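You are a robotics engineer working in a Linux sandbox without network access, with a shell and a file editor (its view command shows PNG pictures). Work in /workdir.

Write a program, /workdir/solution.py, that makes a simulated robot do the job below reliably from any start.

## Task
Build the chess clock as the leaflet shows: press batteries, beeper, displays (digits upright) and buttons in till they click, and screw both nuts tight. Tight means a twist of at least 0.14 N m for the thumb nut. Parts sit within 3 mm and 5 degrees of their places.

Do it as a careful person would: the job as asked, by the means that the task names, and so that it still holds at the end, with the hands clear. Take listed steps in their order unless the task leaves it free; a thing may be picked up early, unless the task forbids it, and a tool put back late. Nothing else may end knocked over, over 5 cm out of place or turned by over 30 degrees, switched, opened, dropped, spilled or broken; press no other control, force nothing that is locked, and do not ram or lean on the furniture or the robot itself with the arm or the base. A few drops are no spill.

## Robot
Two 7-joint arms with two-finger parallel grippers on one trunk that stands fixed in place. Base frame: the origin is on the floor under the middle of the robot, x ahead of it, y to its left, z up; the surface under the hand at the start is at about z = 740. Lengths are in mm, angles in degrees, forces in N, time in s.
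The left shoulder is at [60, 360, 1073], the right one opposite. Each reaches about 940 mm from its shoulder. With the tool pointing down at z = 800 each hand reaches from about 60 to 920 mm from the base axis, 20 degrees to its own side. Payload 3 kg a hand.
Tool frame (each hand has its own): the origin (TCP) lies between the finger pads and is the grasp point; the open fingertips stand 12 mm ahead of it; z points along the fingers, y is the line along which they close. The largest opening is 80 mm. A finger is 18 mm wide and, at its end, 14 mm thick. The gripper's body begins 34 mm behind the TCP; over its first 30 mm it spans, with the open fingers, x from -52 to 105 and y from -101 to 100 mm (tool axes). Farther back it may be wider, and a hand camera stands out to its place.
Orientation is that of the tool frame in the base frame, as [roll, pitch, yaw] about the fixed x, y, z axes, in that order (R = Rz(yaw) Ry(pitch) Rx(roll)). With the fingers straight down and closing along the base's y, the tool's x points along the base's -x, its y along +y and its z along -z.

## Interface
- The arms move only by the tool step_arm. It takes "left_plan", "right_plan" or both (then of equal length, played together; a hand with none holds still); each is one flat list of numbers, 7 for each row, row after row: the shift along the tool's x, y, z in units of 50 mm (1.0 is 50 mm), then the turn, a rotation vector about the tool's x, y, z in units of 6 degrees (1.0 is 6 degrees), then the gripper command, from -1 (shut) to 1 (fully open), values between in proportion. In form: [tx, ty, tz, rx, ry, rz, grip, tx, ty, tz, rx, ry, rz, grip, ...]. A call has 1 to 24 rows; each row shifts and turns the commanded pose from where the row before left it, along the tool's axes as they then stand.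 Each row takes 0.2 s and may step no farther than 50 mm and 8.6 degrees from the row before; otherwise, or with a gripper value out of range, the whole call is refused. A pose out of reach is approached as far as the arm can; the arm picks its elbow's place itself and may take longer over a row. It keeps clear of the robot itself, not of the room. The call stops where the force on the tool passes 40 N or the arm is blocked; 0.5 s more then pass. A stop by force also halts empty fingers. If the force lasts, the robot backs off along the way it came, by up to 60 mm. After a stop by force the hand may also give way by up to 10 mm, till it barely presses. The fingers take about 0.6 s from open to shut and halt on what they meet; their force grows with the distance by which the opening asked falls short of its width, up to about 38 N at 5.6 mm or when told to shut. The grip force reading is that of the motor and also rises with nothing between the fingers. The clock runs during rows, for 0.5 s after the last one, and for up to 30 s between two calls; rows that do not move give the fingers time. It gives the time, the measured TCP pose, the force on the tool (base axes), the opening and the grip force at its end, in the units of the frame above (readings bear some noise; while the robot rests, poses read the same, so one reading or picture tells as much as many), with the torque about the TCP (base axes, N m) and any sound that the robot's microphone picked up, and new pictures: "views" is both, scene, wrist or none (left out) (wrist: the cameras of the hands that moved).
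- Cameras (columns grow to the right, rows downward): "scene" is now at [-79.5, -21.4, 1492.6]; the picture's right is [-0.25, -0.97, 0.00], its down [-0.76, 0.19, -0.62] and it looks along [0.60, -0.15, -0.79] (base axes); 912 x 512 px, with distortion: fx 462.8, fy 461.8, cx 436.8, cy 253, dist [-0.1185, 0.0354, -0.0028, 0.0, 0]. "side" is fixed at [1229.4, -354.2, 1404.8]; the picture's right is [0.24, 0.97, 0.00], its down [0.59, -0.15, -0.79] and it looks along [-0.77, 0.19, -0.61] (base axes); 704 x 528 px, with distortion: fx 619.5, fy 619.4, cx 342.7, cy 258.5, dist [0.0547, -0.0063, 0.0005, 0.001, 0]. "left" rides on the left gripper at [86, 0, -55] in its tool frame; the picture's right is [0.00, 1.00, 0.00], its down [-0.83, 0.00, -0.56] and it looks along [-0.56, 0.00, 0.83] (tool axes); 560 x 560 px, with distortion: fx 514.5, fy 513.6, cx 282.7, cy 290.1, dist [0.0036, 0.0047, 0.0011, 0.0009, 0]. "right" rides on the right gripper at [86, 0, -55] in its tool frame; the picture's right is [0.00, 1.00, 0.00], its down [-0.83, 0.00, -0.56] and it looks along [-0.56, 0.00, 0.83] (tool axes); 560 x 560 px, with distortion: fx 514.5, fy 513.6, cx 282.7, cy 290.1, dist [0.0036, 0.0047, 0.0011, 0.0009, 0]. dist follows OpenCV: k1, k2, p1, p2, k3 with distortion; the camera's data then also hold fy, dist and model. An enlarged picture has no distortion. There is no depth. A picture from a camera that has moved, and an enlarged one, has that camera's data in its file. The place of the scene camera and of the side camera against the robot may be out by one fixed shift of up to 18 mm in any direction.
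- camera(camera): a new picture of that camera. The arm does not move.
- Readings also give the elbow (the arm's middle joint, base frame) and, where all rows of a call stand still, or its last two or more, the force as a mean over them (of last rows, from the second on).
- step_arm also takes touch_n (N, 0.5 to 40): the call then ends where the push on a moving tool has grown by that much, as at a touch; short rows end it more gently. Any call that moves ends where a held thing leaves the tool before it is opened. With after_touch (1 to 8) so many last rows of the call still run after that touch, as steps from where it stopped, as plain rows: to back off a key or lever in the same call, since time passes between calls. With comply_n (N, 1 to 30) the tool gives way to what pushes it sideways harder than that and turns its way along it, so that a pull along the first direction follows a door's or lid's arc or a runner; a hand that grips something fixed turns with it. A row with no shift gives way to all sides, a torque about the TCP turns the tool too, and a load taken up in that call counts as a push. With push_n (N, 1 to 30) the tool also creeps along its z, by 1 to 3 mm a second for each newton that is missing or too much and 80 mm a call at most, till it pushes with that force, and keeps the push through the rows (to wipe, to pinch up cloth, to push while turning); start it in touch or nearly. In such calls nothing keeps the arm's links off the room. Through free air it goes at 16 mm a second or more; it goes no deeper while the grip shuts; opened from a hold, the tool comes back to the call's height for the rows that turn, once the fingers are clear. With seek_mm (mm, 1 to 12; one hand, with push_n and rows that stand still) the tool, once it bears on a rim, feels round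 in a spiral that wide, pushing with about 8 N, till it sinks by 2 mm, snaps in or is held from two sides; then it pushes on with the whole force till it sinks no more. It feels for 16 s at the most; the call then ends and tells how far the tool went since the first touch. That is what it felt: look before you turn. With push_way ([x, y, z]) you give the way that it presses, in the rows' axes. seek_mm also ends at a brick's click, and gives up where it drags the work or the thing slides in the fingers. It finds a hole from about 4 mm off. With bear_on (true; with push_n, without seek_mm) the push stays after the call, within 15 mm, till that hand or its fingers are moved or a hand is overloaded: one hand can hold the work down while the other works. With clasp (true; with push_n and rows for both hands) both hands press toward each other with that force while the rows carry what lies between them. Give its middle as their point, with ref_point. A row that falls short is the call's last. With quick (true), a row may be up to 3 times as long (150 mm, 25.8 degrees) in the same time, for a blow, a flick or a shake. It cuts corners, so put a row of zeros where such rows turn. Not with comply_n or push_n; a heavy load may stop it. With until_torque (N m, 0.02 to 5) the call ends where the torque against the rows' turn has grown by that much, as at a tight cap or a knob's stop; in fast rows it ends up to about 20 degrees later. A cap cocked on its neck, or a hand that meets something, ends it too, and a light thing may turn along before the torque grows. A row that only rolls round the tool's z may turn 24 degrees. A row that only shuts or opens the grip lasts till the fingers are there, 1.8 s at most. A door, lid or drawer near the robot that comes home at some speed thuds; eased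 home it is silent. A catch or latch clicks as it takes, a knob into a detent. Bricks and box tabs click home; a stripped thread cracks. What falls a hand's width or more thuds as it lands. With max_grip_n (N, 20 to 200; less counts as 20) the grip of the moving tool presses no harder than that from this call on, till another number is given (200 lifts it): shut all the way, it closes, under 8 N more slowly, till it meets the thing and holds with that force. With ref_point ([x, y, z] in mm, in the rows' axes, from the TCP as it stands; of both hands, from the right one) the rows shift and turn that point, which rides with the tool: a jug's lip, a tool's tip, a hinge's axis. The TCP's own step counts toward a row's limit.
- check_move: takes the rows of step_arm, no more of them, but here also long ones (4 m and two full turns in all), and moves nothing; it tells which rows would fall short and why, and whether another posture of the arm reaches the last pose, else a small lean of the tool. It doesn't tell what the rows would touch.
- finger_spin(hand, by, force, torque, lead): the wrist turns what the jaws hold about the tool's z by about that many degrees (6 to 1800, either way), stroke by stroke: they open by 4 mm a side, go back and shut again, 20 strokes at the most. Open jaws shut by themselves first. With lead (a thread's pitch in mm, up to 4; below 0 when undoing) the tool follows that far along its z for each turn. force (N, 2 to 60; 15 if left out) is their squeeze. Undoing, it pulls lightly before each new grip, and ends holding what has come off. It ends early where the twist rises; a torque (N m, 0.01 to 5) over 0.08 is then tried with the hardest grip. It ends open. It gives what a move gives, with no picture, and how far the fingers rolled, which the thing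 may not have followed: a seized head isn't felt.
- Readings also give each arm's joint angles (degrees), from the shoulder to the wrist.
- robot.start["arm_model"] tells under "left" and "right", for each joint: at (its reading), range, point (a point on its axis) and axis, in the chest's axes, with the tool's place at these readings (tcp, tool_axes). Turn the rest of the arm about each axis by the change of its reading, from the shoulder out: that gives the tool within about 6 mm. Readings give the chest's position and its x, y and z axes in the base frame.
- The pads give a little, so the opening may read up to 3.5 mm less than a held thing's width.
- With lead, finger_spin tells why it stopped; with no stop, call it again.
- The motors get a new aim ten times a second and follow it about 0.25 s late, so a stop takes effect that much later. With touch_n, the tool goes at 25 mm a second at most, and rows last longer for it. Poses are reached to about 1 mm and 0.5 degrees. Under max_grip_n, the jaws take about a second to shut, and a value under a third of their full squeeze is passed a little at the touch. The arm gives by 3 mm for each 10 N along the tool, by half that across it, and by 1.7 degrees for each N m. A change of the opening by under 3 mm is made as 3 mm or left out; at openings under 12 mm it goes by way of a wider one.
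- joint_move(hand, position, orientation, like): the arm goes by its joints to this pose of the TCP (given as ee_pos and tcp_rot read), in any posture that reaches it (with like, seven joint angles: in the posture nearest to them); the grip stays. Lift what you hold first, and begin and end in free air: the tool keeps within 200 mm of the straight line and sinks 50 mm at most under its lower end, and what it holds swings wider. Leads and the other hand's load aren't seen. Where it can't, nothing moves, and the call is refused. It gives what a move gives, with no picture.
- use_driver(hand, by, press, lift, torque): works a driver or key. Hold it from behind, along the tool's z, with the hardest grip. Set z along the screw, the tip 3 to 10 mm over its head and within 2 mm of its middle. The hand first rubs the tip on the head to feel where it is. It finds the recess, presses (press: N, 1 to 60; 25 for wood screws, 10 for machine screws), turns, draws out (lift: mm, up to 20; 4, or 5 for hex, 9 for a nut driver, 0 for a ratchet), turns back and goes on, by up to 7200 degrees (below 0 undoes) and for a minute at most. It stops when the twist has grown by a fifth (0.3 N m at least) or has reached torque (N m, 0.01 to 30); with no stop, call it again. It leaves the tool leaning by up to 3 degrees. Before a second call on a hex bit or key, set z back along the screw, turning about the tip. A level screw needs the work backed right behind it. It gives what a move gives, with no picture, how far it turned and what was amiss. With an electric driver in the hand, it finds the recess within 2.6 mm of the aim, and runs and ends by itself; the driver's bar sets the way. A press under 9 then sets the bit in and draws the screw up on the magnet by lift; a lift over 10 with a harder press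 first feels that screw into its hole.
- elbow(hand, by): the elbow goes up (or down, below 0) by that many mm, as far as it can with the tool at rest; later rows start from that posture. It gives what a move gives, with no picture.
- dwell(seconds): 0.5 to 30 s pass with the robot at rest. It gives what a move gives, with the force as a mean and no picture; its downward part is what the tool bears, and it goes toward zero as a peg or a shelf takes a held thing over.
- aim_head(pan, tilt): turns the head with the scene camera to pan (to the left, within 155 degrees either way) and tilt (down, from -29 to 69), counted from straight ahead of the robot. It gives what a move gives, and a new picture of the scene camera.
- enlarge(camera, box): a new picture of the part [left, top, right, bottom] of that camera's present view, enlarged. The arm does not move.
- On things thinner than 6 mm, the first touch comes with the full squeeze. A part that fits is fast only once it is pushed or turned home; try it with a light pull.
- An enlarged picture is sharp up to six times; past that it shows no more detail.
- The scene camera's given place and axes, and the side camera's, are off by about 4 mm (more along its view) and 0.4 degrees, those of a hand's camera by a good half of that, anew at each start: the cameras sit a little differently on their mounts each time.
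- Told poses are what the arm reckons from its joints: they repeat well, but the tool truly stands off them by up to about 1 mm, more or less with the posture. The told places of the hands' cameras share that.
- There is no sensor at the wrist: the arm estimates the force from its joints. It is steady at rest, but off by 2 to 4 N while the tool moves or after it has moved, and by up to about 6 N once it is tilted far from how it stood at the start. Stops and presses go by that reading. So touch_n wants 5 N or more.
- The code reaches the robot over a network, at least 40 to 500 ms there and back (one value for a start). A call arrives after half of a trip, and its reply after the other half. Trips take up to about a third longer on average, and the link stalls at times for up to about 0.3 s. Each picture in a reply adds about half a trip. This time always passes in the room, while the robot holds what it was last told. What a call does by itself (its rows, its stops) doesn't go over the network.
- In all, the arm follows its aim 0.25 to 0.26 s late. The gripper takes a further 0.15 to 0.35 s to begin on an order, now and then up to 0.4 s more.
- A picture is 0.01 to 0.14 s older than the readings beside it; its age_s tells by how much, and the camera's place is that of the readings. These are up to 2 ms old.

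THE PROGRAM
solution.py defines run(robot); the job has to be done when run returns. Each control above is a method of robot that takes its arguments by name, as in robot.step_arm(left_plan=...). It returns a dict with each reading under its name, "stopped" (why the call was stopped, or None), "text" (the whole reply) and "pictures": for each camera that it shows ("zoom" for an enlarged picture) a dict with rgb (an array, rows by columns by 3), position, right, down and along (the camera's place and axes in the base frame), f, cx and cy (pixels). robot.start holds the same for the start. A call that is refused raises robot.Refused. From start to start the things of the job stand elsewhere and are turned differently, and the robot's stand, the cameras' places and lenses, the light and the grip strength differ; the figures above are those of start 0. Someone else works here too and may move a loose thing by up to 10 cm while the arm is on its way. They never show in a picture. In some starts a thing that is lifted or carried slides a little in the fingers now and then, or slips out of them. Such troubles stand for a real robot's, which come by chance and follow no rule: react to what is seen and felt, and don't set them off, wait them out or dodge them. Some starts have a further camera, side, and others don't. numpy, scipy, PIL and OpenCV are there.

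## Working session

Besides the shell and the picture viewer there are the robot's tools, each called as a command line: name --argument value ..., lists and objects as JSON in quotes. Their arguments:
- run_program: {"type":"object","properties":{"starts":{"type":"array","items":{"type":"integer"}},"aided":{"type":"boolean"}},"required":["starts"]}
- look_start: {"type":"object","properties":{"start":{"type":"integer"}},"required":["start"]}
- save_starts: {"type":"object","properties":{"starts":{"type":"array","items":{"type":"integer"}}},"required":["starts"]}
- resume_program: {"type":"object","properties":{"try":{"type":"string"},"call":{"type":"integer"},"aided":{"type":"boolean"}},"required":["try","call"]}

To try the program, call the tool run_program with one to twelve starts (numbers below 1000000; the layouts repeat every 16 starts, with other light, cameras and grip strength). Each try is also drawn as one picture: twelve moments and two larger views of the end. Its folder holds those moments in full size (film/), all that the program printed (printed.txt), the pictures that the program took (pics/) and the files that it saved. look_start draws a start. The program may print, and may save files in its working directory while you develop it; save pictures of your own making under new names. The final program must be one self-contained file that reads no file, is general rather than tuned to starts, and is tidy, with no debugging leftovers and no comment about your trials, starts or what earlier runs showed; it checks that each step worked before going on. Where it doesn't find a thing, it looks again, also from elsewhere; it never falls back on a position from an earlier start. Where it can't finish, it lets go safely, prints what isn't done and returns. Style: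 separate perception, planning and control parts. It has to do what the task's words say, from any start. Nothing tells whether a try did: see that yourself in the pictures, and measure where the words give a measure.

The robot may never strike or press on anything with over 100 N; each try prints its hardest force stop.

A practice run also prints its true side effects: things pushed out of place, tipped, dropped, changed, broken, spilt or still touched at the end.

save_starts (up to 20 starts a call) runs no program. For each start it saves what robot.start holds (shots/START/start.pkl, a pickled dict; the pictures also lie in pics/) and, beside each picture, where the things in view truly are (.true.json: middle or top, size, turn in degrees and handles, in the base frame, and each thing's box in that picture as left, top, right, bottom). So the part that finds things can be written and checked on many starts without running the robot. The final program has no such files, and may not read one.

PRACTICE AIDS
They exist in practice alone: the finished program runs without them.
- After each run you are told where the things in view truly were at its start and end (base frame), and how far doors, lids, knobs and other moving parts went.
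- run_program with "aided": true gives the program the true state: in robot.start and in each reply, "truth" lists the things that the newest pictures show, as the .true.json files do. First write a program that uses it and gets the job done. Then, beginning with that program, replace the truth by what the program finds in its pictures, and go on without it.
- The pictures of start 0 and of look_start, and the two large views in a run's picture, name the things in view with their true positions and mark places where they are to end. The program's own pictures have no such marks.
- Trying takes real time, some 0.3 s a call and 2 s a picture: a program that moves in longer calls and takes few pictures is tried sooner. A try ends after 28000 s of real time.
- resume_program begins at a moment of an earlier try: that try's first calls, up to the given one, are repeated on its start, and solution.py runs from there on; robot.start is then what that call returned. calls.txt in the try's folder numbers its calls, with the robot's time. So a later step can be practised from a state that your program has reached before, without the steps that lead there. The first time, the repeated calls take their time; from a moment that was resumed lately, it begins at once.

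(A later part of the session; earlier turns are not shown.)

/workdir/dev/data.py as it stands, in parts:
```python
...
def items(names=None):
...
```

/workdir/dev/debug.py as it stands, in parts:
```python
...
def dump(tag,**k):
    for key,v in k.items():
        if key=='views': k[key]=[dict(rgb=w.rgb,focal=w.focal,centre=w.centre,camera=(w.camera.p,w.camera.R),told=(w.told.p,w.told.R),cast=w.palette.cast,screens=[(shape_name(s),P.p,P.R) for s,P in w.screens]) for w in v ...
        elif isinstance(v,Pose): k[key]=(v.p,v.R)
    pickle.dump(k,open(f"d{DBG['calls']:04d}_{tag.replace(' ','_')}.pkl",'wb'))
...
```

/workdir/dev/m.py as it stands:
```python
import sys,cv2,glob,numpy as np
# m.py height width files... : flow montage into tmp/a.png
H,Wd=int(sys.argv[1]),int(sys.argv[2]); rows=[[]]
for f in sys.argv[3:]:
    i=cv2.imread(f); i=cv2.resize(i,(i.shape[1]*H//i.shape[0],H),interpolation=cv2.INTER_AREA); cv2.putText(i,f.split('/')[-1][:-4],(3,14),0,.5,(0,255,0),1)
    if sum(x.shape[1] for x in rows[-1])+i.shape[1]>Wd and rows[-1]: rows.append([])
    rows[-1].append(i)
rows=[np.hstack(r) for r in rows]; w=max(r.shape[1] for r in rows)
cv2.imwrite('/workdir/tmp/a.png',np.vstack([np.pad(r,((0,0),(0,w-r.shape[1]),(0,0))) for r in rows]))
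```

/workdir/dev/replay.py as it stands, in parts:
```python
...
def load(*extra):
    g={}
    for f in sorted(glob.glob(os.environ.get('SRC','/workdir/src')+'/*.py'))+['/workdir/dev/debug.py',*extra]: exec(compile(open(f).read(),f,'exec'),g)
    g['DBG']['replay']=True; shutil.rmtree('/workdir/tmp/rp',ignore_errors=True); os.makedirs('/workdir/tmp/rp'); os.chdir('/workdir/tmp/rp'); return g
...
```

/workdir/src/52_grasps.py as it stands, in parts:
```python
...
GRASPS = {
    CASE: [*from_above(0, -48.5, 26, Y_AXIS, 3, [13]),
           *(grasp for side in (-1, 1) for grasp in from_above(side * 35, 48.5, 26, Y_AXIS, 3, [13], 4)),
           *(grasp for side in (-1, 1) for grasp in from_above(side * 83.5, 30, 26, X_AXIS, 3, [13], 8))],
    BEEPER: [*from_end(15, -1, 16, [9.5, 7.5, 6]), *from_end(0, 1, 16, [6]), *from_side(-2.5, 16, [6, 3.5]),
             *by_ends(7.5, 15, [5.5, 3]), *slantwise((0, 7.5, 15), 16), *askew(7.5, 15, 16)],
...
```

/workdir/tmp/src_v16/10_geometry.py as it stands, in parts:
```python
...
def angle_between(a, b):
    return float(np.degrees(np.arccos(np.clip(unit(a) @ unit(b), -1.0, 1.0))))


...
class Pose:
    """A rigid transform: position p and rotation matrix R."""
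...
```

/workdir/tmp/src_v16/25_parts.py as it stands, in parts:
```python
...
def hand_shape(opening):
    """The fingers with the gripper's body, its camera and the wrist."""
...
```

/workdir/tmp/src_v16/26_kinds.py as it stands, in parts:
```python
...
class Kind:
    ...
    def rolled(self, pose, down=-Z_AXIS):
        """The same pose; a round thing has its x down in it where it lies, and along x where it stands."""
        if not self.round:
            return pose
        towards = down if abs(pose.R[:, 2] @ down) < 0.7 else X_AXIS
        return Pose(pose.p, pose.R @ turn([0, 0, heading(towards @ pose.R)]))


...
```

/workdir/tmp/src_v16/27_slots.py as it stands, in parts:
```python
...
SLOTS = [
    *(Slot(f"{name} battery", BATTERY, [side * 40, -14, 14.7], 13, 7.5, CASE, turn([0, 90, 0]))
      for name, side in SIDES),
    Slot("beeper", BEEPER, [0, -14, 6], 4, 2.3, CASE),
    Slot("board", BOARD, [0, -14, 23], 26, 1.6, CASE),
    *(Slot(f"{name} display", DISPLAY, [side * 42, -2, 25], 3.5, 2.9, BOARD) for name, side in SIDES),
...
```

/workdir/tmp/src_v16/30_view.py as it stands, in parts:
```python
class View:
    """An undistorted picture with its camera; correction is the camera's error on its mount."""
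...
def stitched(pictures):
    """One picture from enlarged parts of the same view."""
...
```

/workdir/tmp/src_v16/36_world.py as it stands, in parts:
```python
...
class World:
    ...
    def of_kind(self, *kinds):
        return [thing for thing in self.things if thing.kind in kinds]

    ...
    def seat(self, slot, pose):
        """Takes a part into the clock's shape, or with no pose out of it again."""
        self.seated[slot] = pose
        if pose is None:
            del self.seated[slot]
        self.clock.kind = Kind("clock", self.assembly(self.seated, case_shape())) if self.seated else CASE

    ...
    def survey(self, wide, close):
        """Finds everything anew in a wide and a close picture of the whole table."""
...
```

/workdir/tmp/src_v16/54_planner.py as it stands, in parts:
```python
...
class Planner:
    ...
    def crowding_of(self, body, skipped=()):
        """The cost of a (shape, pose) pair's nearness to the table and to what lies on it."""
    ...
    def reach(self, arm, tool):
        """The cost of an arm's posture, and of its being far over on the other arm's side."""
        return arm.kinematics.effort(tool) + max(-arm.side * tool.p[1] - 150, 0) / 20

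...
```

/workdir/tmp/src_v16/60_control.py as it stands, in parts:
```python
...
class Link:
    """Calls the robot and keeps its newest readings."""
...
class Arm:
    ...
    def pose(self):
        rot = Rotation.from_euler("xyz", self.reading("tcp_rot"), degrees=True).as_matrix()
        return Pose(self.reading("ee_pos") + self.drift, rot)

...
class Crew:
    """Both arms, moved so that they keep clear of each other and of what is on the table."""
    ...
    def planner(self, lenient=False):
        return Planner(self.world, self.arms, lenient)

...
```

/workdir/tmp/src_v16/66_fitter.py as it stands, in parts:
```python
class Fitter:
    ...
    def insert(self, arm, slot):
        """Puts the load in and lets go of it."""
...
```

View /workdir/tmp/a.png

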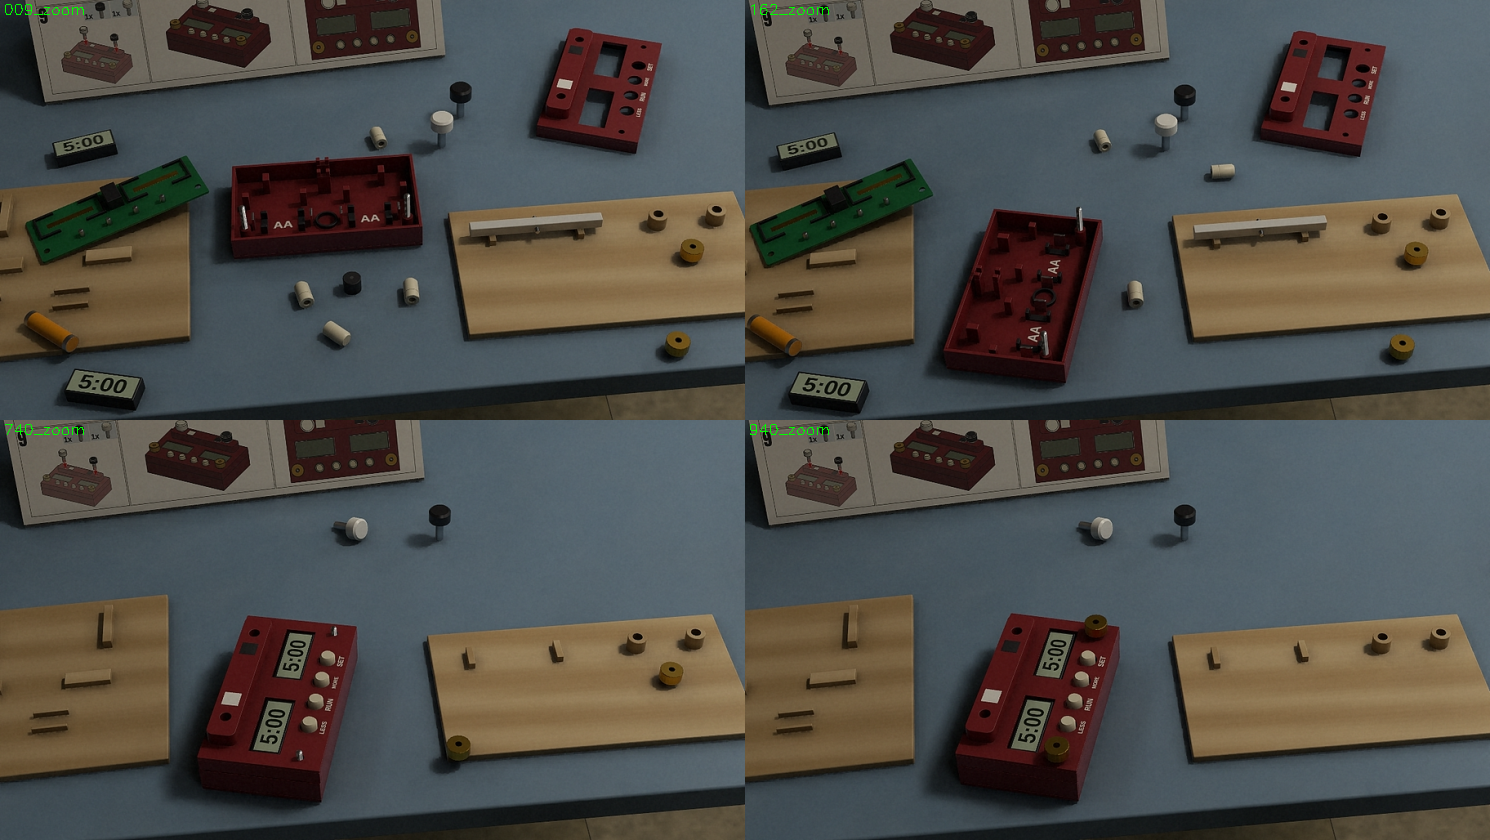

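```bash
cd /workdir && cat > tmp/seen.py <<'E'
import sys,glob,json,numpy as np
run=sys.argv[1]; pts=np.array([[813,-111,771],[876,-44,749]],float)
for f in sorted(glob.glob(f'runs/{run}/pics/*.json'),key=lambda f:int(f.split('/')[-1].split('_')[0])):
    d=json.load(open(f)); n=int(f.split('/')[-1].split('_')[0])
    if not 160<n<745: continue
    if n==162 and 0: print(d)
    c=d.get('camera',d)
    try: p=np.array(c['position']);r=np.array(c['right']);dn=np.array(c['down']);a=np.array(c['along'])
    except Exception: print(d); break
    q=pts-p; u=q@r/(q@a)*c['f']+c['cx']; v=q@dn/(q@a)*c['f']+c['cy']
    from PIL import Image
    w,h=Image.open(f[:-5]+'.png').size
    ok=(u>0)&(u<w)&(v>0)&(v<h)&(q@a>0)
    if ok.any(): print(f.split('/')[-1][:-5],ok.astype(int),u.round(),v.round())
E
python tmp/seen.py 070_start2071
```

```text
162_zoom [1 1] [498. 410.] [155. 133.]
345_zoom [0 1] [-172.   86.] [440. 429.]
378_zoom [0 1] [-275.   51.] [324. 324.]
382_zoom [0 1] [-93. 240.] [547. 511.]
383_left [1 1] [109. 274.] [553. 536.]
456_zoom [1 0] [125. -25.] [454. 552.]
518_zoom [1 1] [ 61. 272.] [249. 402.]
682_right [1 0] [  57. -103.] [454. 369.]
737_scene [1 1] [440. 415.] [198. 192.]
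740_zoom [1 1] [498. 410.] [155. 133.]
```

```bash
cd /workdir && P=runs/070_start2071/pics; python dev/m.py 420 1700 $P/345_zoom.png $P/378_zoom.png $P/383_left.png $P/456_zoom.png $P/466_zoom.png $P/518_zoom.png $P/522_zoom.png $P/682_right.png; sed -n '440,470p' runs/070_start2071/calls.txt | tr '\n' ';'
```

```text
440 765.7 s step_arm;441 766.7 s step_arm;442 767.6 s step_arm;443 767.8 s enlarge;444 769.1 s step_arm;445 769.2 s enlarge;446 770.1 s step_arm;447 770.2 s enlarge;448 772.0 s step_arm;449 773.9 s step_arm;450 775.9 s step_arm;451 777.1 s step_arm;452 778.3 s step_arm;453 779.5 s step_arm;454 781.1 s step_arm;455 782.1 s step_arm;456 786.2 s step_arm;457 787.2 s step_arm;458 790.1 s step_arm;459 791.9 s step_arm;460 792.0 s enlarge;461 792.3 s enlarge;462 794.1 s step_arm;463 794.2 s enlarge;464 794.5 s camera;465 796.1 s step_arm;466 797.9 s step_arm;467 799.7 s step_arm;468 802.7 s step_arm;469 803.9 s step_arm;470 805.5 s step_arm;
```

View /workdir/tmp/a.png

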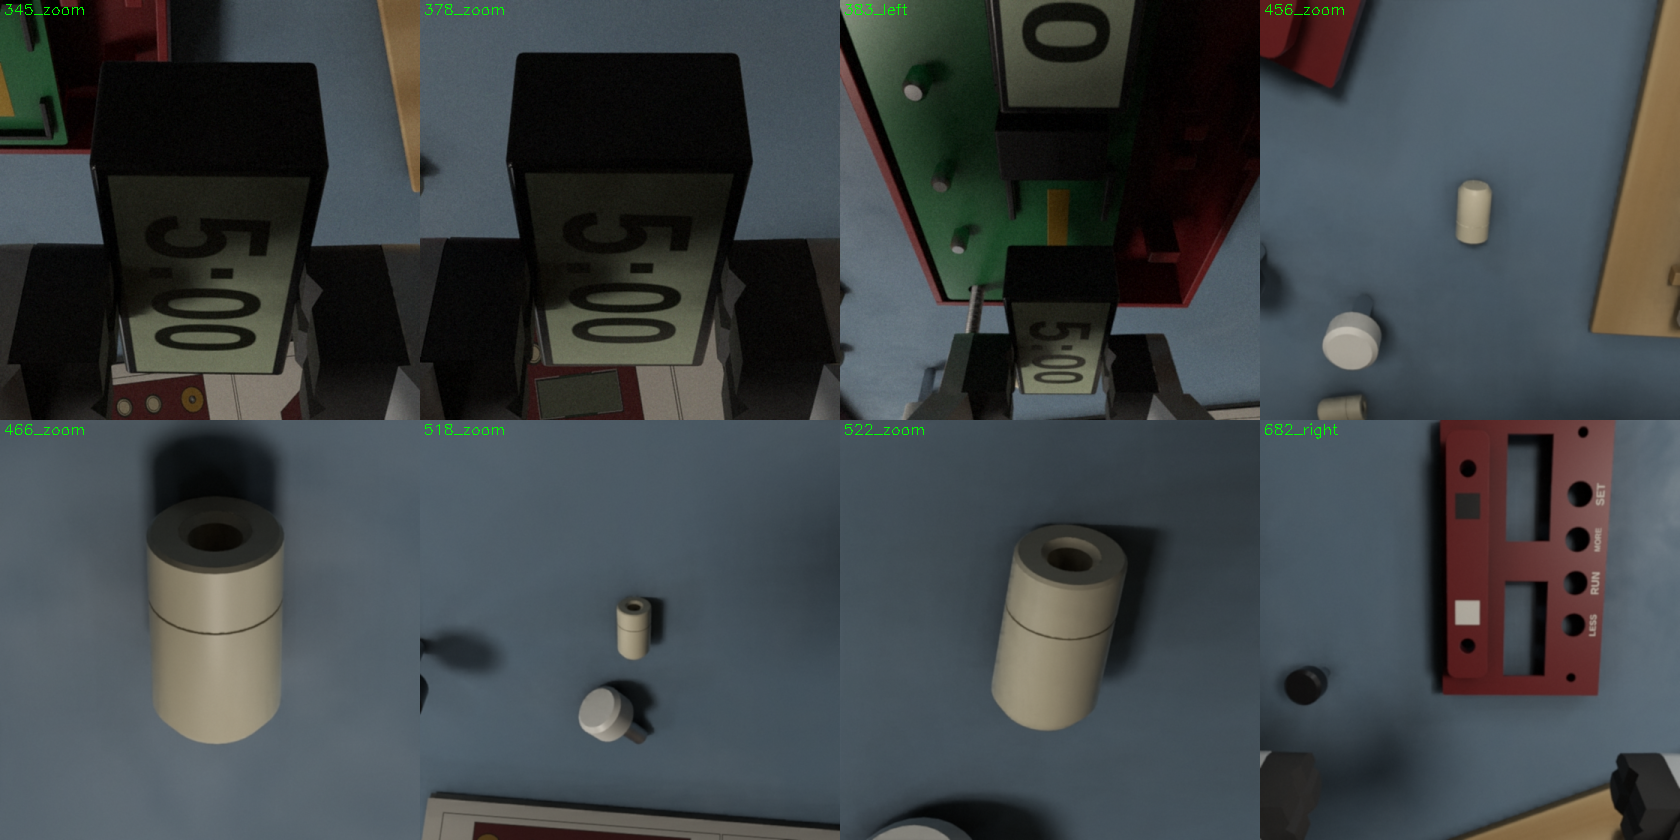

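```bash
cd /workdir && sed -n '472,538p' runs/070_start2071/calls.txt | tr '\n' ';'; cat > solution.py <<'E'
def run(robot):
    robot.aim_head(pan=-6, tilt=47)
    robot.enlarge(camera="scene", box=[330, 140, 560, 270])
E
cat > tmp/far.py <<'E'
import sys,pickle,numpy as np,time,importlib,json
from PIL import Image
sys.path.insert(0,'.'); sys.path.insert(0,'tmp')
S=importlib.import_module(sys.argv[1])
class R:
    start=pickle.load(open('shots/2071/start.pkl','rb'))
    class Refused(Exception): pass
def pic(n):
    d=json.load(open(f'runs/070_start2071/pics/{n}.json')); d=d.get('camera',d); d['rgb']=np.array(Image.open(f'runs/070_start2071/pics/{n}.png').convert('RGB')); return d
crew=S.Crew(S.Link(R)); w=crew.world
wide=S.View(pic('937_scene')); close=S.View(S.stitched([pic(f'{n}_zoom') for n in range(938,944)]),S.Pose(),wide.palette)
for s in S.SLOTS[:-2]: w.seat(s,s.pose)
w.survey(wide,close)
for t in w.things: print(t.kind.name,t.pose.p.round(),round(t.pose.yaw),t.pose.R[:,2].round(2))
pickle.dump([(t.kind.name,t.pose.p,t.pose.R,t.doubt) for t in w.things]+[w.outline],open('tmp/w2071.pkl','wb'))
t=w.of_kind(S.WHITE_PLUNGER)[0]; pl=crew.planner(True); pose=t.kind.rolled(t.pose)
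for g in S.GRASPS[t.kind]:
    tool=pose@g.pose
    if S.angle_between(tool.R[:,2],-S.Z_AXIS)<45:
        r=[pl.reach(a,tool) for a in crew.arms]; c=pl.crowding_of((S.hand_shape(g.width+8),tool),[t])
        d=min(np.linalg.norm(tool(S.WRIST)-a.kinematics.shoulder) for a in crew.arms)
        if d<830: print(round(g.cost),round(tool.tilt),np.round(r,1),round(c,1),round(d))
E
python tmp/far.py final_v16
```

```text
472 811.7 s step_arm;473 813.7 s joint_move;474 814.9 s step_arm;475 819.5 s step_arm;476 820.5 s step_arm;477 820.7 s enlarge;478 822.7 s step_arm;479 822.8 s enlarge;480 824.0 s step_arm;481 824.2 s enlarge;482 826.3 s step_arm;483 827.5 s step_arm;484 827.6 s enlarge;485 828.9 s step_arm;486 830.7 s step_arm;487 832.5 s step_arm;488 834.1 s step_arm;489 835.3 s step_arm;490 836.7 s step_arm;491 841.4 s step_arm;492 842.4 s step_arm;493 845.6 s joint_move;494 847.9 s step_arm;495 848.0 s enlarge;496 852.9 s step_arm;497 854.0 s step_arm;498 854.9 s step_arm;499 855.0 s enlarge;500 856.1 s step_arm;501 856.2 s enlarge;502 857.9 s step_arm;503 858.0 s enlarge;504 860.0 s step_arm;505 862.0 s step_arm;506 863.6 s step_arm;507 864.9 s step_arm;508 866.0 s step_arm;509 867.3 s step_arm;510 869.6 s step_arm;511 870.6 s step_arm;512 874.7 s step_arm;513 875.7 s step_arm;514 879.3 s step_arm;515 880.7 s step_arm;516 880.8 s enlarge;517 881.1 s enlarge;518 882.9 s step_arm;519 883.0 s enlarge;520 883.3 s camera;521 885.0 s step_arm;522 886.8 s step_arm;523 888.4 s step_arm;524 891.0 s step_arm;525 893.3 s step_arm;526 894.5 s step_arm;527 896.1 s step_arm;528 902.8 s step_arm;529 903.9 s step_arm;530 906.4 s joint_move;531 907.6 s step_arm;532 913.3 s step_arm;533 914.3 s step_arm;534 914.4 s enlarge;535 916.0 s step_arm;536 916.1 s enlarge;537 917.4 s step_arm;538 917.5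 s enlarge;leaflet [943.  66. 744.] -85 [-0.86 -0.08  0.5 ]
square tray [683. 230. 741.] -88 [-0. -0.  1.]
long tray [ 636. -256.  740.] -90 [-0.  0.  1.]
clock [625.   5. 741.] -17 [-0.  0.  1.]
white plunger [891. -45. 744.] -135 [-0.68 -0.68  0.28]
black plunger [ 860. -149.  740.] -2 [0. 0. 1.]
38 166 [inf inf] 0.0 824
38 166 [inf inf] 0.0 824
40 156 [inf inf] inf 808
40 156 [inf inf] inf 808
```

resume_program --try "070_start2071" --call 497

```text
start 2071: the program ran to its end; ended at 855 s after 2 calls; force stops 0; side effects: clock button is still touched; picture: runs/072_start2071/film.png
truly, at the start (base frame, mm): clock case middle [725.0, 7.0, 764.0], turned -90.0 degrees; circuit board middle [738.0, 198.0, 763.0], turned -67.0 degrees; rocker bar middle [672.0, -180.0, 760.0], turned -90.0 degrees; clock cover middle [877.0, -284.0, 754.0], turned -22.0 degrees; white plunger middle [813.0, -111.0, 758.0], turned 172.0 degrees; black plunger middle [857.0, -135.0, 758.0], turned 147.0 degrees; battery middle [586.0, 404.0, 747.0], turned -18.0 degrees; battery middle [594.0, 242.0, 755.0], turned 49.0 degrees; beeper middle [630.0, -11.0, 747.0], turned -134.0 degrees; clock display middle [839.0, 238.0, 747.0], turned -75.0 degrees; clock display middle [534.0, 194.0, 747.0], turned -105.0 degrees; push button middle [825.0, -49.0, 746.0], turned 12.0 degrees; push button middle [616.0, -61.0, 746.0], turned -1.0 degrees; push button middle [574.0, 5.0, 746.0], turned -136.0 degrees; push button middle [622.0, 31.0, 746.0], turned 13.0 degrees; thumb nut middle [628.0, -312.0, 755.0], turned -54.0 degrees
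truly, at the end (base frame, mm): clock case middle [622.0, 31.0, 764.0], turned -14.0 degrees; circuit board middle [620.0, 17.0, 770.0], turned -14.0 degrees; rocker bar middle [672.0, -180.0, 760.0], turned -90.0 degrees; clock cover middle [877.0, -284.0, 754.0], turned -22.0 degrees; white plunger middle [876.0, -44.0, 749.0], turned 138.0 degrees; black plunger middle [857.0, -135.0, 758.0], turned 147.0 degrees; battery middle [580.0, 27.0, 755.0], turned -15.0 degrees; battery middle [657.0, 7.0, 755.0], turned 165.0 degrees; beeper middle [619.0, 17.0, 753.0], turned -118.0 degrees; clock display middle [663.0, 19.0, 773.0], turned -14.0 degrees; clock display middle [582.0, 39.0, 773.0], turned -14.0 degrees; push button middle [621.0, -105.0, 871.0], turned -92.0 degrees; push button middle [616.0, -61.0, 746.0], turned -1.0 degrees; push button middle [577.0, 10.0, 777.0], turned 112.0 degrees; push button middle [603.0, 3.0, 777.0], turned -110.0 degrees; thumb nut middle [628.0, -312.0, 755.0], turned -54.0 degrees
```

resume_program --try "070_start2071" --call 489

```text
start 2071: the program ran to its end; ended at 837 s after 2 calls; force stops 0; side effects: clock button is still touched; picture: runs/073_start2071/film.png
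truly, at the start (base frame, mm): clock case middle [725.0, 7.0, 764.0], turned -90.0 degrees; circuit board middle [738.0, 198.0, 763.0], turned -67.0 degrees; rocker bar middle [672.0, -180.0, 760.0], turned -90.0 degrees; clock cover middle [877.0, -284.0, 754.0], turned -22.0 degrees; white plunger middle [813.0, -111.0, 758.0], turned 172.0 degrees; black plunger middle [857.0, -135.0, 758.0], turned 147.0 degrees; battery middle [586.0, 404.0, 747.0], turned -18.0 degrees; battery middle [594.0, 242.0, 755.0], turned 49.0 degrees; beeper middle [630.0, -11.0, 747.0], turned -134.0 degrees; clock display middle [839.0, 238.0, 747.0], turned -75.0 degrees; clock display middle [534.0, 194.0, 747.0], turned -105.0 degrees; push button middle [825.0, -49.0, 746.0], turned 12.0 degrees; push button middle [616.0, -61.0, 746.0], turned -1.0 degrees; push button middle [574.0, 5.0, 746.0], turned -136.0 degrees; push button middle [622.0, 31.0, 746.0], turned 13.0 degrees; thumb nut middle [628.0, -312.0, 755.0], turned -54.0 degrees
truly, at the end (base frame, mm): clock case middle [622.0, 31.0, 764.0], turned -14.0 degrees; circuit board middle [620.0, 17.0, 770.0], turned -14.0 degrees; rocker bar middle [672.0, -180.0, 760.0], turned -90.0 degrees; clock cover middle [877.0, -284.0, 754.0], turned -22.0 degrees; white plunger middle [876.0, -44.0, 749.0], turned 138.0 degrees; black plunger middle [857.0, -135.0, 758.0], turned 147.0 degrees; battery middle [580.0, 27.0, 755.0], turned -15.0 degrees; battery middle [657.0, 7.0, 755.0], turned 165.0 degrees; beeper middle [619.0, 17.0, 753.0], turned -118.0 degrees; clock display middle [663.0, 19.0, 773.0], turned -14.0 degrees; clock display middle [582.0, 39.0, 773.0], turned -14.0 degrees; push button middle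 [825.0, -49.0, 747.0], turned 102.0 degrees; push button middle [616.0, -61.0, 746.0], turned -1.0 degrees; push button middle [577.0, 10.0, 777.0], turned 112.0 degrees; push button middle [603.0, 3.0, 777.0], turned -110.0 degrees; thumb nut middle [628.0, -312.0, 755.0], turned -54.0 degrees
```

resume_program --try "070_start2071" --call 484

```text
start 2071: the program ran to its end; ended at 829 s after 2 calls; force stops 0; side effects: none; picture: runs/074_start2071/film.png
truly, at the start (base frame, mm): clock case middle [725.0, 7.0, 764.0], turned -90.0 degrees; circuit board middle [738.0, 198.0, 763.0], turned -67.0 degrees; rocker bar middle [672.0, -180.0, 760.0], turned -90.0 degrees; clock cover middle [877.0, -284.0, 754.0], turned -22.0 degrees; white plunger middle [813.0, -111.0, 758.0], turned 172.0 degrees; black plunger middle [857.0, -135.0, 758.0], turned 147.0 degrees; battery middle [586.0, 404.0, 747.0], turned -18.0 degrees; battery middle [594.0, 242.0, 755.0], turned 49.0 degrees; beeper middle [630.0, -11.0, 747.0], turned -134.0 degrees; clock display middle [839.0, 238.0, 747.0], turned -75.0 degrees; clock display middle [534.0, 194.0, 747.0], turned -105.0 degrees; push button middle [825.0, -49.0, 746.0], turned 12.0 degrees; push button middle [616.0, -61.0, 746.0], turned -1.0 degrees; push button middle [574.0, 5.0, 746.0], turned -136.0 degrees; push button middle [622.0, 31.0, 746.0], turned 13.0 degrees; thumb nut middle [628.0, -312.0, 755.0], turned -54.0 degrees
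truly, at the end (base frame, mm): clock case middle [622.0, 31.0, 764.0], turned -14.0 degrees; circuit board middle [620.0, 17.0, 770.0], turned -14.0 degrees; rocker bar middle [672.0, -180.0, 760.0], turned -90.0 degrees; clock cover middle [877.0, -284.0, 754.0], turned -22.0 degrees; white plunger middle [876.0, -44.0, 749.0], turned 138.0 degrees; black plunger middle [857.0, -135.0, 758.0], turned 147.0 degrees; battery middle [580.0, 27.0, 755.0], turned -15.0 degrees; battery middle [657.0, 7.0, 755.0], turned 165.0 degrees; beeper middle [619.0, 17.0, 753.0], turned -118.0 degrees; clock display middle [663.0, 19.0, 773.0], turned -14.0 degrees; clock display middle [582.0, 39.0, 773.0], turned -14.0 degrees; push button middle [825.0, -49.0, 746.0], turned 12.0 degrees; push button middle [616.0, -61.0, 746.0], turned -1.0 degrees; push button middle [577.0, 10.0, 777.0], turned 112.0 degrees; push button middle [603.0, 3.0, 777.0], turned -110.0 degrees; thumb nut middle [628.0, -312.0, 755.0], turned -54.0 degrees
```

```bash
cd /workdir && sed -n '408,443p' runs/070_start2071/calls.txt | tr '\n' ';'; python - <<'E'
import json
for n in ('456_zoom','458_zoom','460_zoom','466_zoom','479_zoom'):
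    d=json.load(open(f'runs/070_start2071/pics/{n}.json')); print(n,d)
E
```

```text
408 703.2 s camera;409 705.3 s step_arm;410 707.3 s step_arm;411 709.1 s step_arm;412 711.9 s step_arm;413 713.4 s step_arm;414 715.0 s step_arm;415 719.7 s step_arm;416 720.7 s step_arm;417 720.8 s enlarge;418 722.9 s step_arm;419 723.0 s enlarge;420 724.3 s step_arm;421 724.4 s enlarge;422 730.9 s step_arm;423 732.7 s step_arm;424 733.7 s step_arm;425 735.9 s joint_move;426 737.1 s step_arm;427 737.3 s enlarge;428 738.6 s step_arm;429 740.6 s step_arm;430 742.2 s step_arm;431 743.9 s step_arm;432 745.1 s step_arm;433 746.4 s step_arm;434 752.2 s step_arm;435 753.8 s step_arm;436 754.9 s step_arm;437 758.6 s joint_move;438 760.4 s step_arm;439 760.5 s enlarge;440 765.7 s step_arm;441 766.7 s step_arm;442 767.6 s step_arm;443 767.8 s enlarge;456_zoom {'position': [773.2, -256.6, 958.2], 'right': [-0.9981, -0.0628, 0.0015], 'down': [-0.0509, 0.8214, 0.5682], 'along': [-0.0369, 0.567, -0.8229], 'f': 773.2, 'cx': 286.5, 'cy': 417.1, 'age_s': 0.044}
458_zoom {'position': [723.3, -260.0, 958.5], 'right': [-0.9985, -0.0555, -0.0006], 'down': [-0.0463, 0.8248, 0.5636], 'along': [-0.0307, 0.5628, -0.8261], 'f': 2565.0, 'cx': 832.3, 'cy': 715.3, 'age_s': 0.042}
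460_zoom {'position': [823.4, -253.2, 957.7], 'right': [-0.998, -0.0637, 0.004], 'down': [-0.0503, 0.8219, 0.5675], 'along': [-0.0394, 0.566, -0.8234], 'f': 2566.9, 'cx': -269.8, 'cy': 735.3, 'age_s': 0.035}
466_zoom {'position': [766.9, -66.9, 874.1], 'right': [1.0, -0.0047, -0.002], 'down': [-0.0028, -0.8261, 0.5634], 'along': [-0.0043, -0.5634, -0.8261], 'f': 2162.8, 'cx': 314.4, 'cy': 168.9, 'age_s': 0.023}
479_zoom {'position': [619.6, -218.9, 802.6], 'right': [-1.0, 0.0039, 0.0021], 'down': [0.0027, 0.1883, 0.9821], 'along': [0.0035, 0.9821, -0.1883], 'f': 1922.4, 'cx': 312.8, 'cy': -449.7, 'age_s': 0.044}
```

resume_program --try "070_start2071" --call 433

```text
start 2071: the program ran to its end; ended at 748 s after 2 calls; force stops 0; side effects: clock button is still touched; picture: runs/075_start2071/film.png
truly, at the start (base frame, mm): clock case middle [725.0, 7.0, 764.0], turned -90.0 degrees; circuit board middle [738.0, 198.0, 763.0], turned -67.0 degrees; rocker bar middle [672.0, -180.0, 760.0], turned -90.0 degrees; clock cover middle [877.0, -284.0, 754.0], turned -22.0 degrees; white plunger middle [813.0, -111.0, 758.0], turned 172.0 degrees; black plunger middle [857.0, -135.0, 758.0], turned 147.0 degrees; battery middle [586.0, 404.0, 747.0], turned -18.0 degrees; battery middle [594.0, 242.0, 755.0], turned 49.0 degrees; beeper middle [630.0, -11.0, 747.0], turned -134.0 degrees; clock display middle [839.0, 238.0, 747.0], turned -75.0 degrees; clock display middle [534.0, 194.0, 747.0], turned -105.0 degrees; push button middle [825.0, -49.0, 746.0], turned 12.0 degrees; push button middle [616.0, -61.0, 746.0], turned -1.0 degrees; push button middle [574.0, 5.0, 746.0], turned -136.0 degrees; push button middle [622.0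, 31.0, 746.0], turned 13.0 degrees; thumb nut middle [628.0, -312.0, 755.0], turned -54.0 degrees
truly, at the end (base frame, mm): clock case middle [622.0, 31.0, 764.0], turned -15.0 degrees; circuit board middle [619.0, 18.0, 770.0], turned -14.0 degrees; rocker bar middle [672.0, -180.0, 760.0], turned -90.0 degrees; clock cover middle [877.0, -284.0, 754.0], turned -22.0 degrees; white plunger middle [876.0, -44.0, 749.0], turned 138.0 degrees; black plunger middle [857.0, -135.0, 758.0], turned 147.0 degrees; battery middle [580.0, 27.0, 755.0], turned -15.0 degrees; battery middle [657.0, 7.0, 755.0], turned 165.0 degrees; beeper middle [619.0, 17.0, 753.0], turned -118.0 degrees; clock display middle [663.0, 19.0, 773.0], turned -14.0 degrees; clock display middle [582.0, 40.0, 773.0], turned -14.0 degrees; push button middle [825.0, -49.0, 746.0], turned 12.0 degrees; push button middle [616.0, -61.0, 746.0], turned -1.0 degrees; push button middle [577.0, 10.0, 777.0], turned 112.0 degrees; push button middle [766.0, -161.0, 777.0], turned 0.0 degrees; thumb nut middle [628.0, -312.0, 755.0], turned -54.0 degrees
```

resume_program --try "070_start2071" --call 427

```text
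start 2071: the program ran to its end; ended at 739 s after 2 calls; force stops 0; side effects: none; picture: runs/076_start2071/film.png
truly, at the start (base frame, mm): clock case middle [725.0, 7.0, 764.0], turned -90.0 degrees; circuit board middle [738.0, 198.0, 763.0], turned -67.0 degrees; rocker bar middle [672.0, -180.0, 760.0], turned -90.0 degrees; clock cover middle [877.0, -284.0, 754.0], turned -22.0 degrees; white plunger middle [813.0, -111.0, 758.0], turned 172.0 degrees; black plunger middle [857.0, -135.0, 758.0], turned 147.0 degrees; battery middle [586.0, 404.0, 747.0], turned -18.0 degrees; battery middle [594.0, 242.0, 755.0], turned 49.0 degrees; beeper middle [630.0, -11.0, 747.0], turned -134.0 degrees; clock display middle [839.0, 238.0, 747.0], turned -75.0 degrees; clock display middle [534.0, 194.0, 747.0], turned -105.0 degrees; push button middle [825.0, -49.0, 746.0], turned 12.0 degrees; push button middle [616.0, -61.0, 746.0], turned -1.0 degrees; push button middle [574.0, 5.0, 746.0], turned -136.0 degrees; push button middle [622.0, 31.0, 746.0], turned 13.0 degrees; thumb nut middle [628.0, -312.0, 755.0], turned -54.0 degrees
truly, at the end (base frame, mm): clock case middle [622.0, 31.0, 764.0], turned -15.0 degrees; circuit board middle [619.0, 18.0, 770.0], turned -14.0 degrees; rocker bar middle [672.0, -180.0, 760.0], turned -90.0 degrees; clock cover middle [877.0, -284.0, 754.0], turned -22.0 degrees; white plunger middle [876.0, -44.0, 749.0], turned 138.0 degrees; black plunger middle [857.0, -135.0, 758.0], turned 147.0 degrees; battery middle [580.0, 27.0, 755.0], turned -15.0 degrees; battery middle [657.0, 7.0, 755.0], turned 165.0 degrees; beeper middle [619.0, 17.0, 753.0], turned -118.0 degrees; clock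 display middle [663.0, 19.0, 773.0], turned -14.0 degrees; clock display middle [582.0, 40.0, 773.0], turned -14.0 degrees; push button middle [825.0, -49.0, 746.0], turned 12.0 degrees; push button middle [616.0, -61.0, 746.0], turned -1.0 degrees; push button middle [577.0, 10.0, 777.0], turned 112.0 degrees; push button middle [767.0, -161.0, 747.0], turned 0.0 degrees; thumb nut middle [628.0, -312.0, 755.0], turned -54.0 degrees
```

```bash
cd /workdir && cp tmp/final_v16.py solution.py; grep -n "def hand_shape" -A32 src/*.py; grep -n "def fingers_shape" -A20 src/*.py; grep -n "def plunger_shape" -A12 src/*.py;  grep -n "PLUNGER" src/26_kinds.py src/66_fitter.py
```

```text
src/25_parts.py:180:def hand_shape(opening):
src/25_parts.py-181-    """The fingers with the gripper's body, its camera and the wrist."""
src/25_parts.py-182-    shape = Shape("black", 10.0)
src/25_parts.py-183-    shape.include(fingers_shape(opening), Pose())
src/25_parts.py-184-    shape.block(0, 0, 46, 202, -44, -34)
src/25_parts.py-185-    shape.block(0, 0, 62, 202, -112, -44)
src/25_parts.py-186-    shape.block(-40, 0, 24, 40, -86, -45)
src/25_parts.py-187-    shape.block(93, 0, 32, 30, -88, -52)
src/25_parts.py-188-    shape.block(55, 0, 60, 12, -102, -70)
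src/25_parts.py-189-    shape.block(0, 0, 96, 184, -150, -112)
src/25_parts.py-190-    shape.lathe(0, 0, [(65, -270), (65, -150)], [0, 1])
src/25_parts.py-191-    return shape
src/25_parts.py-192-
src/25_parts.py-193-
src/25_parts.py:170:def fingers_shape(opening):
src/25_parts.py-171-    """The two fingers in the tool frame."""
src/25_parts.py-172-    shape = Shape("black", 2.5)
src/25_parts.py-173-    for side in (-1, 1):
src/25_parts.py-174-        for width, inner, outer, low, high in ((18, 0, 14, -6, FINGERTIP), (20, 5, 20, -15, -6), (22, 7, 25, -34, -15)):
src/25_parts.py-175-            shape.block(0, side * (opening + inner + outer) / 2, width, outer - inner, low, high)
src/25_parts.py-176-    return shape
src/25_parts.py-177-
src/25_parts.py-178-
src/25_parts.py-179-@functools.cache
src/25_parts.py-180-def hand_shape(opening):
src/25_parts.py-181-    """The fingers with the gripper's body, its camera and the wrist."""
src/25_parts.py-182-    shape = Shape("black", 10.0)
src/25_parts.py-183-    shape.include(fingers_shape(opening), Pose())
src/25_parts.py-184-    shape.block(0, 0, 46, 202, -44, -34)
src/25_parts.py-185-    shape.block(0, 0, 62, 202, -112, -44)
src/25_parts.py-186-    shape.block(-40, 0, 24, 40, -86, -45)
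src/25_parts.py-187-    shape.block(93, 0, 32, 30, -88, -52)
src/25_parts.py-188-    shape.block(55, 0, 60, 12, -102, -70)
src/25_parts.py-189-    shape.block(0, 0, 96, 184, -150, -112)
src/25_parts.py-190-    shape.lathe(0, 0, [(65, -270), (65, -150)], [0, 1])
src/25_parts.py:115:def plunger_shape(colour):
src/25_parts.py-116-    shape = Shape(colour, 1.0)
src/25_parts.py-117-    shape.lathe(0, 0, [(3, 0), (4, 1.3), (4, 25)], [1], "any")
src/25_parts.py-118-    shape.lathe(0, 0, [(11, 25), (11, 35), (9, 37)], [0, 1, 2])
src/25_parts.py-119-    return shape
src/25_parts.py-120-
src/25_parts.py-121-
src/25_parts.py-122-def rocker_shape():
src/25_parts.py-123-    """Origin in the middle of the axle, which runs along y."""
src/25_parts.py-124-    shape = Shape("white", 2.0)
src/25_parts.py-125-    shape.block(0, 0, 119.9, 9.9, -5, 5, radius=0.75)
src/25_parts.py-126-    shape.rect(0, 0, 119.9, 9.9, -5, radius=-0.75)
src/25_parts.py-127-    shape.box(0, 0, 4, 20, -2, 2, "any")
src/26_kinds.py:49:PLUNGER_RESTS = [Pose(), on_side(3.8, 74), on_side(11), upside_down(37)]
src/26_kinds.py:50:WHITE_PLUNGER = Kind("white plunger", plunger_shape("white"), 1, PLUNGER_RESTS, True, apart=20)
src/26_kinds.py:51:BLACK_PLUNGER = Kind("black plunger", plunger_shape("black"), 1, PLUNGER_RESTS, True, apart=20)
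src/26_kinds.py:59:PARTS = [COVER, BOARD, ROCKER, DISPLAY, BATTERY, NUT, WHITE_PLUNGER, BUTTON, BLACK_PLUNGER, BEEPER]
```

```bash
cd /workdir && cat > solution.py <<'E'
def run(robot):
    for k, v in robot.start.items():
        if k.startswith("right_") or k in ("text", "stopped"):
            print(k, v)
    robot.aim_head(pan=-6, tilt=47)
    robot.enlarge(camera="scene", box=[330, 140, 560, 270])
E
```

```text
(no output)
```

resume_program --try "070_start2071" --call 423

```text
start 2071: the program ran to its end; ended at 734 s after 2 calls; force stops 0; side effects: none; picture: runs/077_start2071/film.png
truly, at the start (base frame, mm): clock case middle [725.0, 7.0, 764.0], turned -90.0 degrees; circuit board middle [738.0, 198.0, 763.0], turned -67.0 degrees; rocker bar middle [672.0, -180.0, 760.0], turned -90.0 degrees; clock cover middle [877.0, -284.0, 754.0], turned -22.0 degrees; white plunger middle [813.0, -111.0, 758.0], turned 172.0 degrees; black plunger middle [857.0, -135.0, 758.0], turned 147.0 degrees; battery middle [586.0, 404.0, 747.0], turned -18.0 degrees; battery middle [594.0, 242.0, 755.0], turned 49.0 degrees; beeper middle [630.0, -11.0, 747.0], turned -134.0 degrees; clock display middle [839.0, 238.0, 747.0], turned -75.0 degrees; clock display middle [534.0, 194.0, 747.0], turned -105.0 degrees; push button middle [825.0, -49.0, 746.0], turned 12.0 degrees; push button middle [616.0, -61.0, 746.0], turned -1.0 degrees; push button middle [574.0, 5.0, 746.0], turned -136.0 degrees; push button middle [622.0, 31.0, 746.0], turned 13.0 degrees; thumb nut middle [628.0, -312.0, 755.0], turned -54.0 degrees
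truly, at the end (base frame, mm): clock case middle [622.0, 31.0, 764.0], turned -15.0 degrees; circuit board middle [619.0, 18.0, 770.0], turned -14.0 degrees; rocker bar middle [672.0, -180.0, 760.0], turned -90.0 degrees; clock cover middle [877.0, -284.0, 754.0], turned -22.0 degrees; white plunger middle [876.0, -44.0, 749.0], turned 138.0 degrees; black plunger middle [857.0, -135.0, 758.0], turned 147.0 degrees; battery middle [580.0, 27.0, 755.0], turned -15.0 degrees; battery middle [657.0, 7.0, 755.0], turned 165.0 degrees; beeper middle [619.0, 17.0, 753.0], turned -118.0 degrees; clock display middle [663.0, 19.0, 773.0], turned -14.0 degrees; clock display middle [582.0, 40.0, 773.0], turned -14.0 degrees; push button middle [825.0, -49.0, 746.0], turned 12.0 degrees; push button middle [616.0, -61.0, 746.0], turned -1.0 degrees; push button middle [577.0, 10.0, 777.0], turned 112.0 degrees; push button middle [767.0, -161.0, 747.0], turned 0.0 degrees; thumb nut middle [628.0, -312.0, 755.0], turned -54.0 degrees
stopped None
text time_s: 732.7
left_ee_pos: [430.8, 500.9, 999.6]
left_tcp_rot: [179.9, 0.1, 179.7]
left_contact_force: [-0.1, 0.5, 0.7]
left_wrist_torque: [-0.2, -0.13, 0.14]
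left_grip_width: 21.2
left_grasp_force: 0.1
left_joint angles: [-14.0, -20.9, -6.9, 152.0, -3.4, 48.6, -18.5]
left_elbow: [23.0, 360.9, 1397.1]
right_ee_pos: [767.0, -152.4, 822.6]
right_tcp_rot: [-180.0, 0.2, 89.3]
right_contact_force: [-0.2, -0.4, 1.4]
right_wrist_torque: [0.13, -0.08, -0.01]
right_grip_width: 80.0
right_grasp_force: 0.1
right_joint angles: [48.4, 64.0, -47.7, 74.8, 48.6, 62.1, 85.3]
right_elbow: [310.1, -170.2, 1162.0]
right joints allow a turn about the tool's z of: [40.0, -330.0]
chest position: [0.1, -0.1, 1072.9]
chest axes: [[1.0, 0.0, 0.0], [0.0, 1.0, 0.0001], [0.0, -0.0001, 1.0]]
head pan, tilt: [-5.9, 47.0]
right_ee_pos [767.0, -152.4, 822.6]
right_tcp_rot [-180.0, 0.2, 89.3]
right_contact_force [-0.2, -0.4, 1.4]
right_wrist_torque [0.13, -0.08, -0.01]
right_grip_width 80.0
right_grasp_force 0.1
right_joint angles [48.4, 64.0, -47.7, 74.8, 48.6, 62.1, 85.3]
right_elbow [310.1, -170.2, 1162.0]
```

```bash
cd /workdir && cat runs/077_start2071/printed.txt | cut -c1-400
```

```text
stopped None
text time_s: 732.7
left_ee_pos: [430.8, 500.9, 999.6]
left_tcp_rot: [179.9, 0.1, 179.7]
left_contact_force: [-0.1, 0.5, 0.7]
left_wrist_torque: [-0.2, -0.13, 0.14]
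left_grip_width: 21.2
left_grasp_force: 0.1
left_joint angles: [-14.0, -20.9, -6.9, 152.0, -3.4, 48.6, -18.5]
left_elbow: [23.0, 360.9, 1397.1]
right_ee_pos: [767.0, -152.4, 822.6]
right_tcp_rot: [-180.0, 0.2, 89.3]
right_contact_force: [-0.2, -0.4, 1.4]
right_wrist_torque: [0.13, -0.08, -0.01]
right_grip_width: 80.0
right_grasp_force: 0.1
right_joint angles: [48.4, 64.0, -47.7, 74.8, 48.6, 62.1, 85.3]
right_elbow: [310.1, -170.2, 1162.0]
right joints allow a turn about the tool's z of: [40.0, -330.0]
chest position: [0.1, -0.1, 1072.9]
chest axes: [[1.0, 0.0, 0.0], [0.0, 1.0, 0.0001], [0.0, -0.0001, 1.0]]
head pan, tilt: [-5.9, 47.0]
right_ee_pos [767.0, -152.4, 822.6]
right_tcp_rot [-180.0, 0.2, 89.3]
right_contact_force [-0.2, -0.4, 1.4]
right_wrist_torque [0.13, -0.08, -0.01]
right_grip_width 80.0
right_grasp_force 0.1
right_joint angles [48.4, 64.0, -47.7, 74.8, 48.6, 62.1, 85.3]
right_elbow [310.1, -170.2, 1162.0]
```

resume_program --try "070_start2071" --call 421

```text
start 2071: the program ran to its end; ended at 726 s after 2 calls; force stops 0; side effects: none; picture: runs/078_start2071/film.png
truly, at the start (base frame, mm): clock case middle [725.0, 7.0, 764.0], turned -90.0 degrees; circuit board middle [738.0, 198.0, 763.0], turned -67.0 degrees; rocker bar middle [672.0, -180.0, 760.0], turned -90.0 degrees; clock cover middle [877.0, -284.0, 754.0], turned -22.0 degrees; white plunger middle [813.0, -111.0, 758.0], turned 172.0 degrees; black plunger middle [857.0, -135.0, 758.0], turned 147.0 degrees; battery middle [586.0, 404.0, 747.0], turned -18.0 degrees; battery middle [594.0, 242.0, 755.0], turned 49.0 degrees; beeper middle [630.0, -11.0, 747.0], turned -134.0 degrees; clock display middle [839.0, 238.0, 747.0], turned -75.0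 degrees; clock display middle [534.0, 194.0, 747.0], turned -105.0 degrees; push button middle [825.0, -49.0, 746.0], turned 12.0 degrees; push button middle [616.0, -61.0, 746.0], turned -1.0 degrees; push button middle [574.0, 5.0, 746.0], turned -136.0 degrees; push button middle [622.0, 31.0, 746.0], turned 13.0 degrees; thumb nut middle [628.0, -312.0, 755.0], turned -54.0 degrees
truly, at the end (base frame, mm): clock case middle [622.0, 31.0, 764.0], turned -15.0 degrees; circuit board middle [619.0, 18.0, 770.0], turned -14.0 degrees; rocker bar middle [672.0, -180.0, 760.0], turned -90.0 degrees; clock cover middle [877.0, -284.0, 754.0], turned -22.0 degrees; white plunger middle [813.0, -111.0, 758.0], turned 172.0 degrees; black plunger middle [857.0, -135.0, 758.0], turned 147.0 degrees; battery middle [580.0, 27.0, 755.0], turned -15.0 degrees; battery middle [657.0, 7.0, 755.0], turned 165.0 degrees; beeper middle [619.0, 17.0, 753.0], turned -118.0 degrees; clock display middle [663.0, 19.0, 773.0], turned -14.0 degrees; clock display middle [582.0, 40.0, 773.0], turned -14.0 degrees; push button middle [825.0, -49.0, 746.0], turned 12.0 degrees; push button middle [616.0, -61.0, 746.0], turned -1.0 degrees; push button middle [577.0, 10.0, 777.0], turned 112.0 degrees; push button middle [767.0, -161.0, 747.0], turned 0.0 degrees; thumb nut middle [628.0, -312.0, 755.0], turned -54.0 degrees
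stopped None
text 4.99 times; it has an f, cx and cy of its own
right_ee_pos [818.0, -166.8, 903.8]
right_tcp_rot [179.8, 0.4, -86.4]
right_contact_force [-0.1, -0.5, 0.1]
right_wrist_torque [-0.01, -0.1, 0.02]
right_grip_width 80.0
right_grasp_force 0.0
right_joint angles [27.1, 58.5, -23.9, 55.7, 22.1, 69.7, -87.7]
right_elbow [350.1, -249.2, 1174.0]
```

```bash
cd /workdir && cat runs/078_start2071/printed.txt | cut -c1-400 | tail -9
```

```text
text 4.99 times; it has an f, cx and cy of its own
right_ee_pos [818.0, -166.8, 903.8]
right_tcp_rot [179.8, 0.4, -86.4]
right_contact_force [-0.1, -0.5, 0.1]
right_wrist_torque [-0.01, -0.1, 0.02]
right_grip_width 80.0
right_grasp_force 0.0
right_joint angles [27.1, 58.5, -23.9, 55.7, 22.1, 69.7, -87.7]
right_elbow [350.1, -249.2, 1174.0]
```

```bash
cd /workdir && cat > solution.py <<'E'
import numpy as np
from scipy.spatial.transform import Rotation
def run(robot):
    r = robot.start
    p0 = np.array(r["right_ee_pos"]); p1 = np.array([767.0, -152.4, 822.6])
    R = Rotation.from_euler("xyz", r["right_tcp_rot"], degrees=True).as_matrix()
    n = 24
    for i in range(n):
        step = R.T @ (p1 - p0) / n / 50
        rz = -175.7 / n
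        r = robot.step_arm(right_plan=[*map(float, step), 0, 0, rz / 6, 1], views="scene" if i % 2 else "none")
        R = R @ Rotation.from_rotvec([0, 0, rz], degrees=True).as_matrix()
        t = r.get("truth")
        t = t if isinstance(t, list) else (t or {}).get("things", [])
        print(i, r["right_ee_pos"], r["right_tcp_rot"], r["right_contact_force"], r.get("heard"),
              [(x["centre"], x["tilt"]) for x in t if x["name"] == "white plunger"])
E
```

```text
(no output)
```

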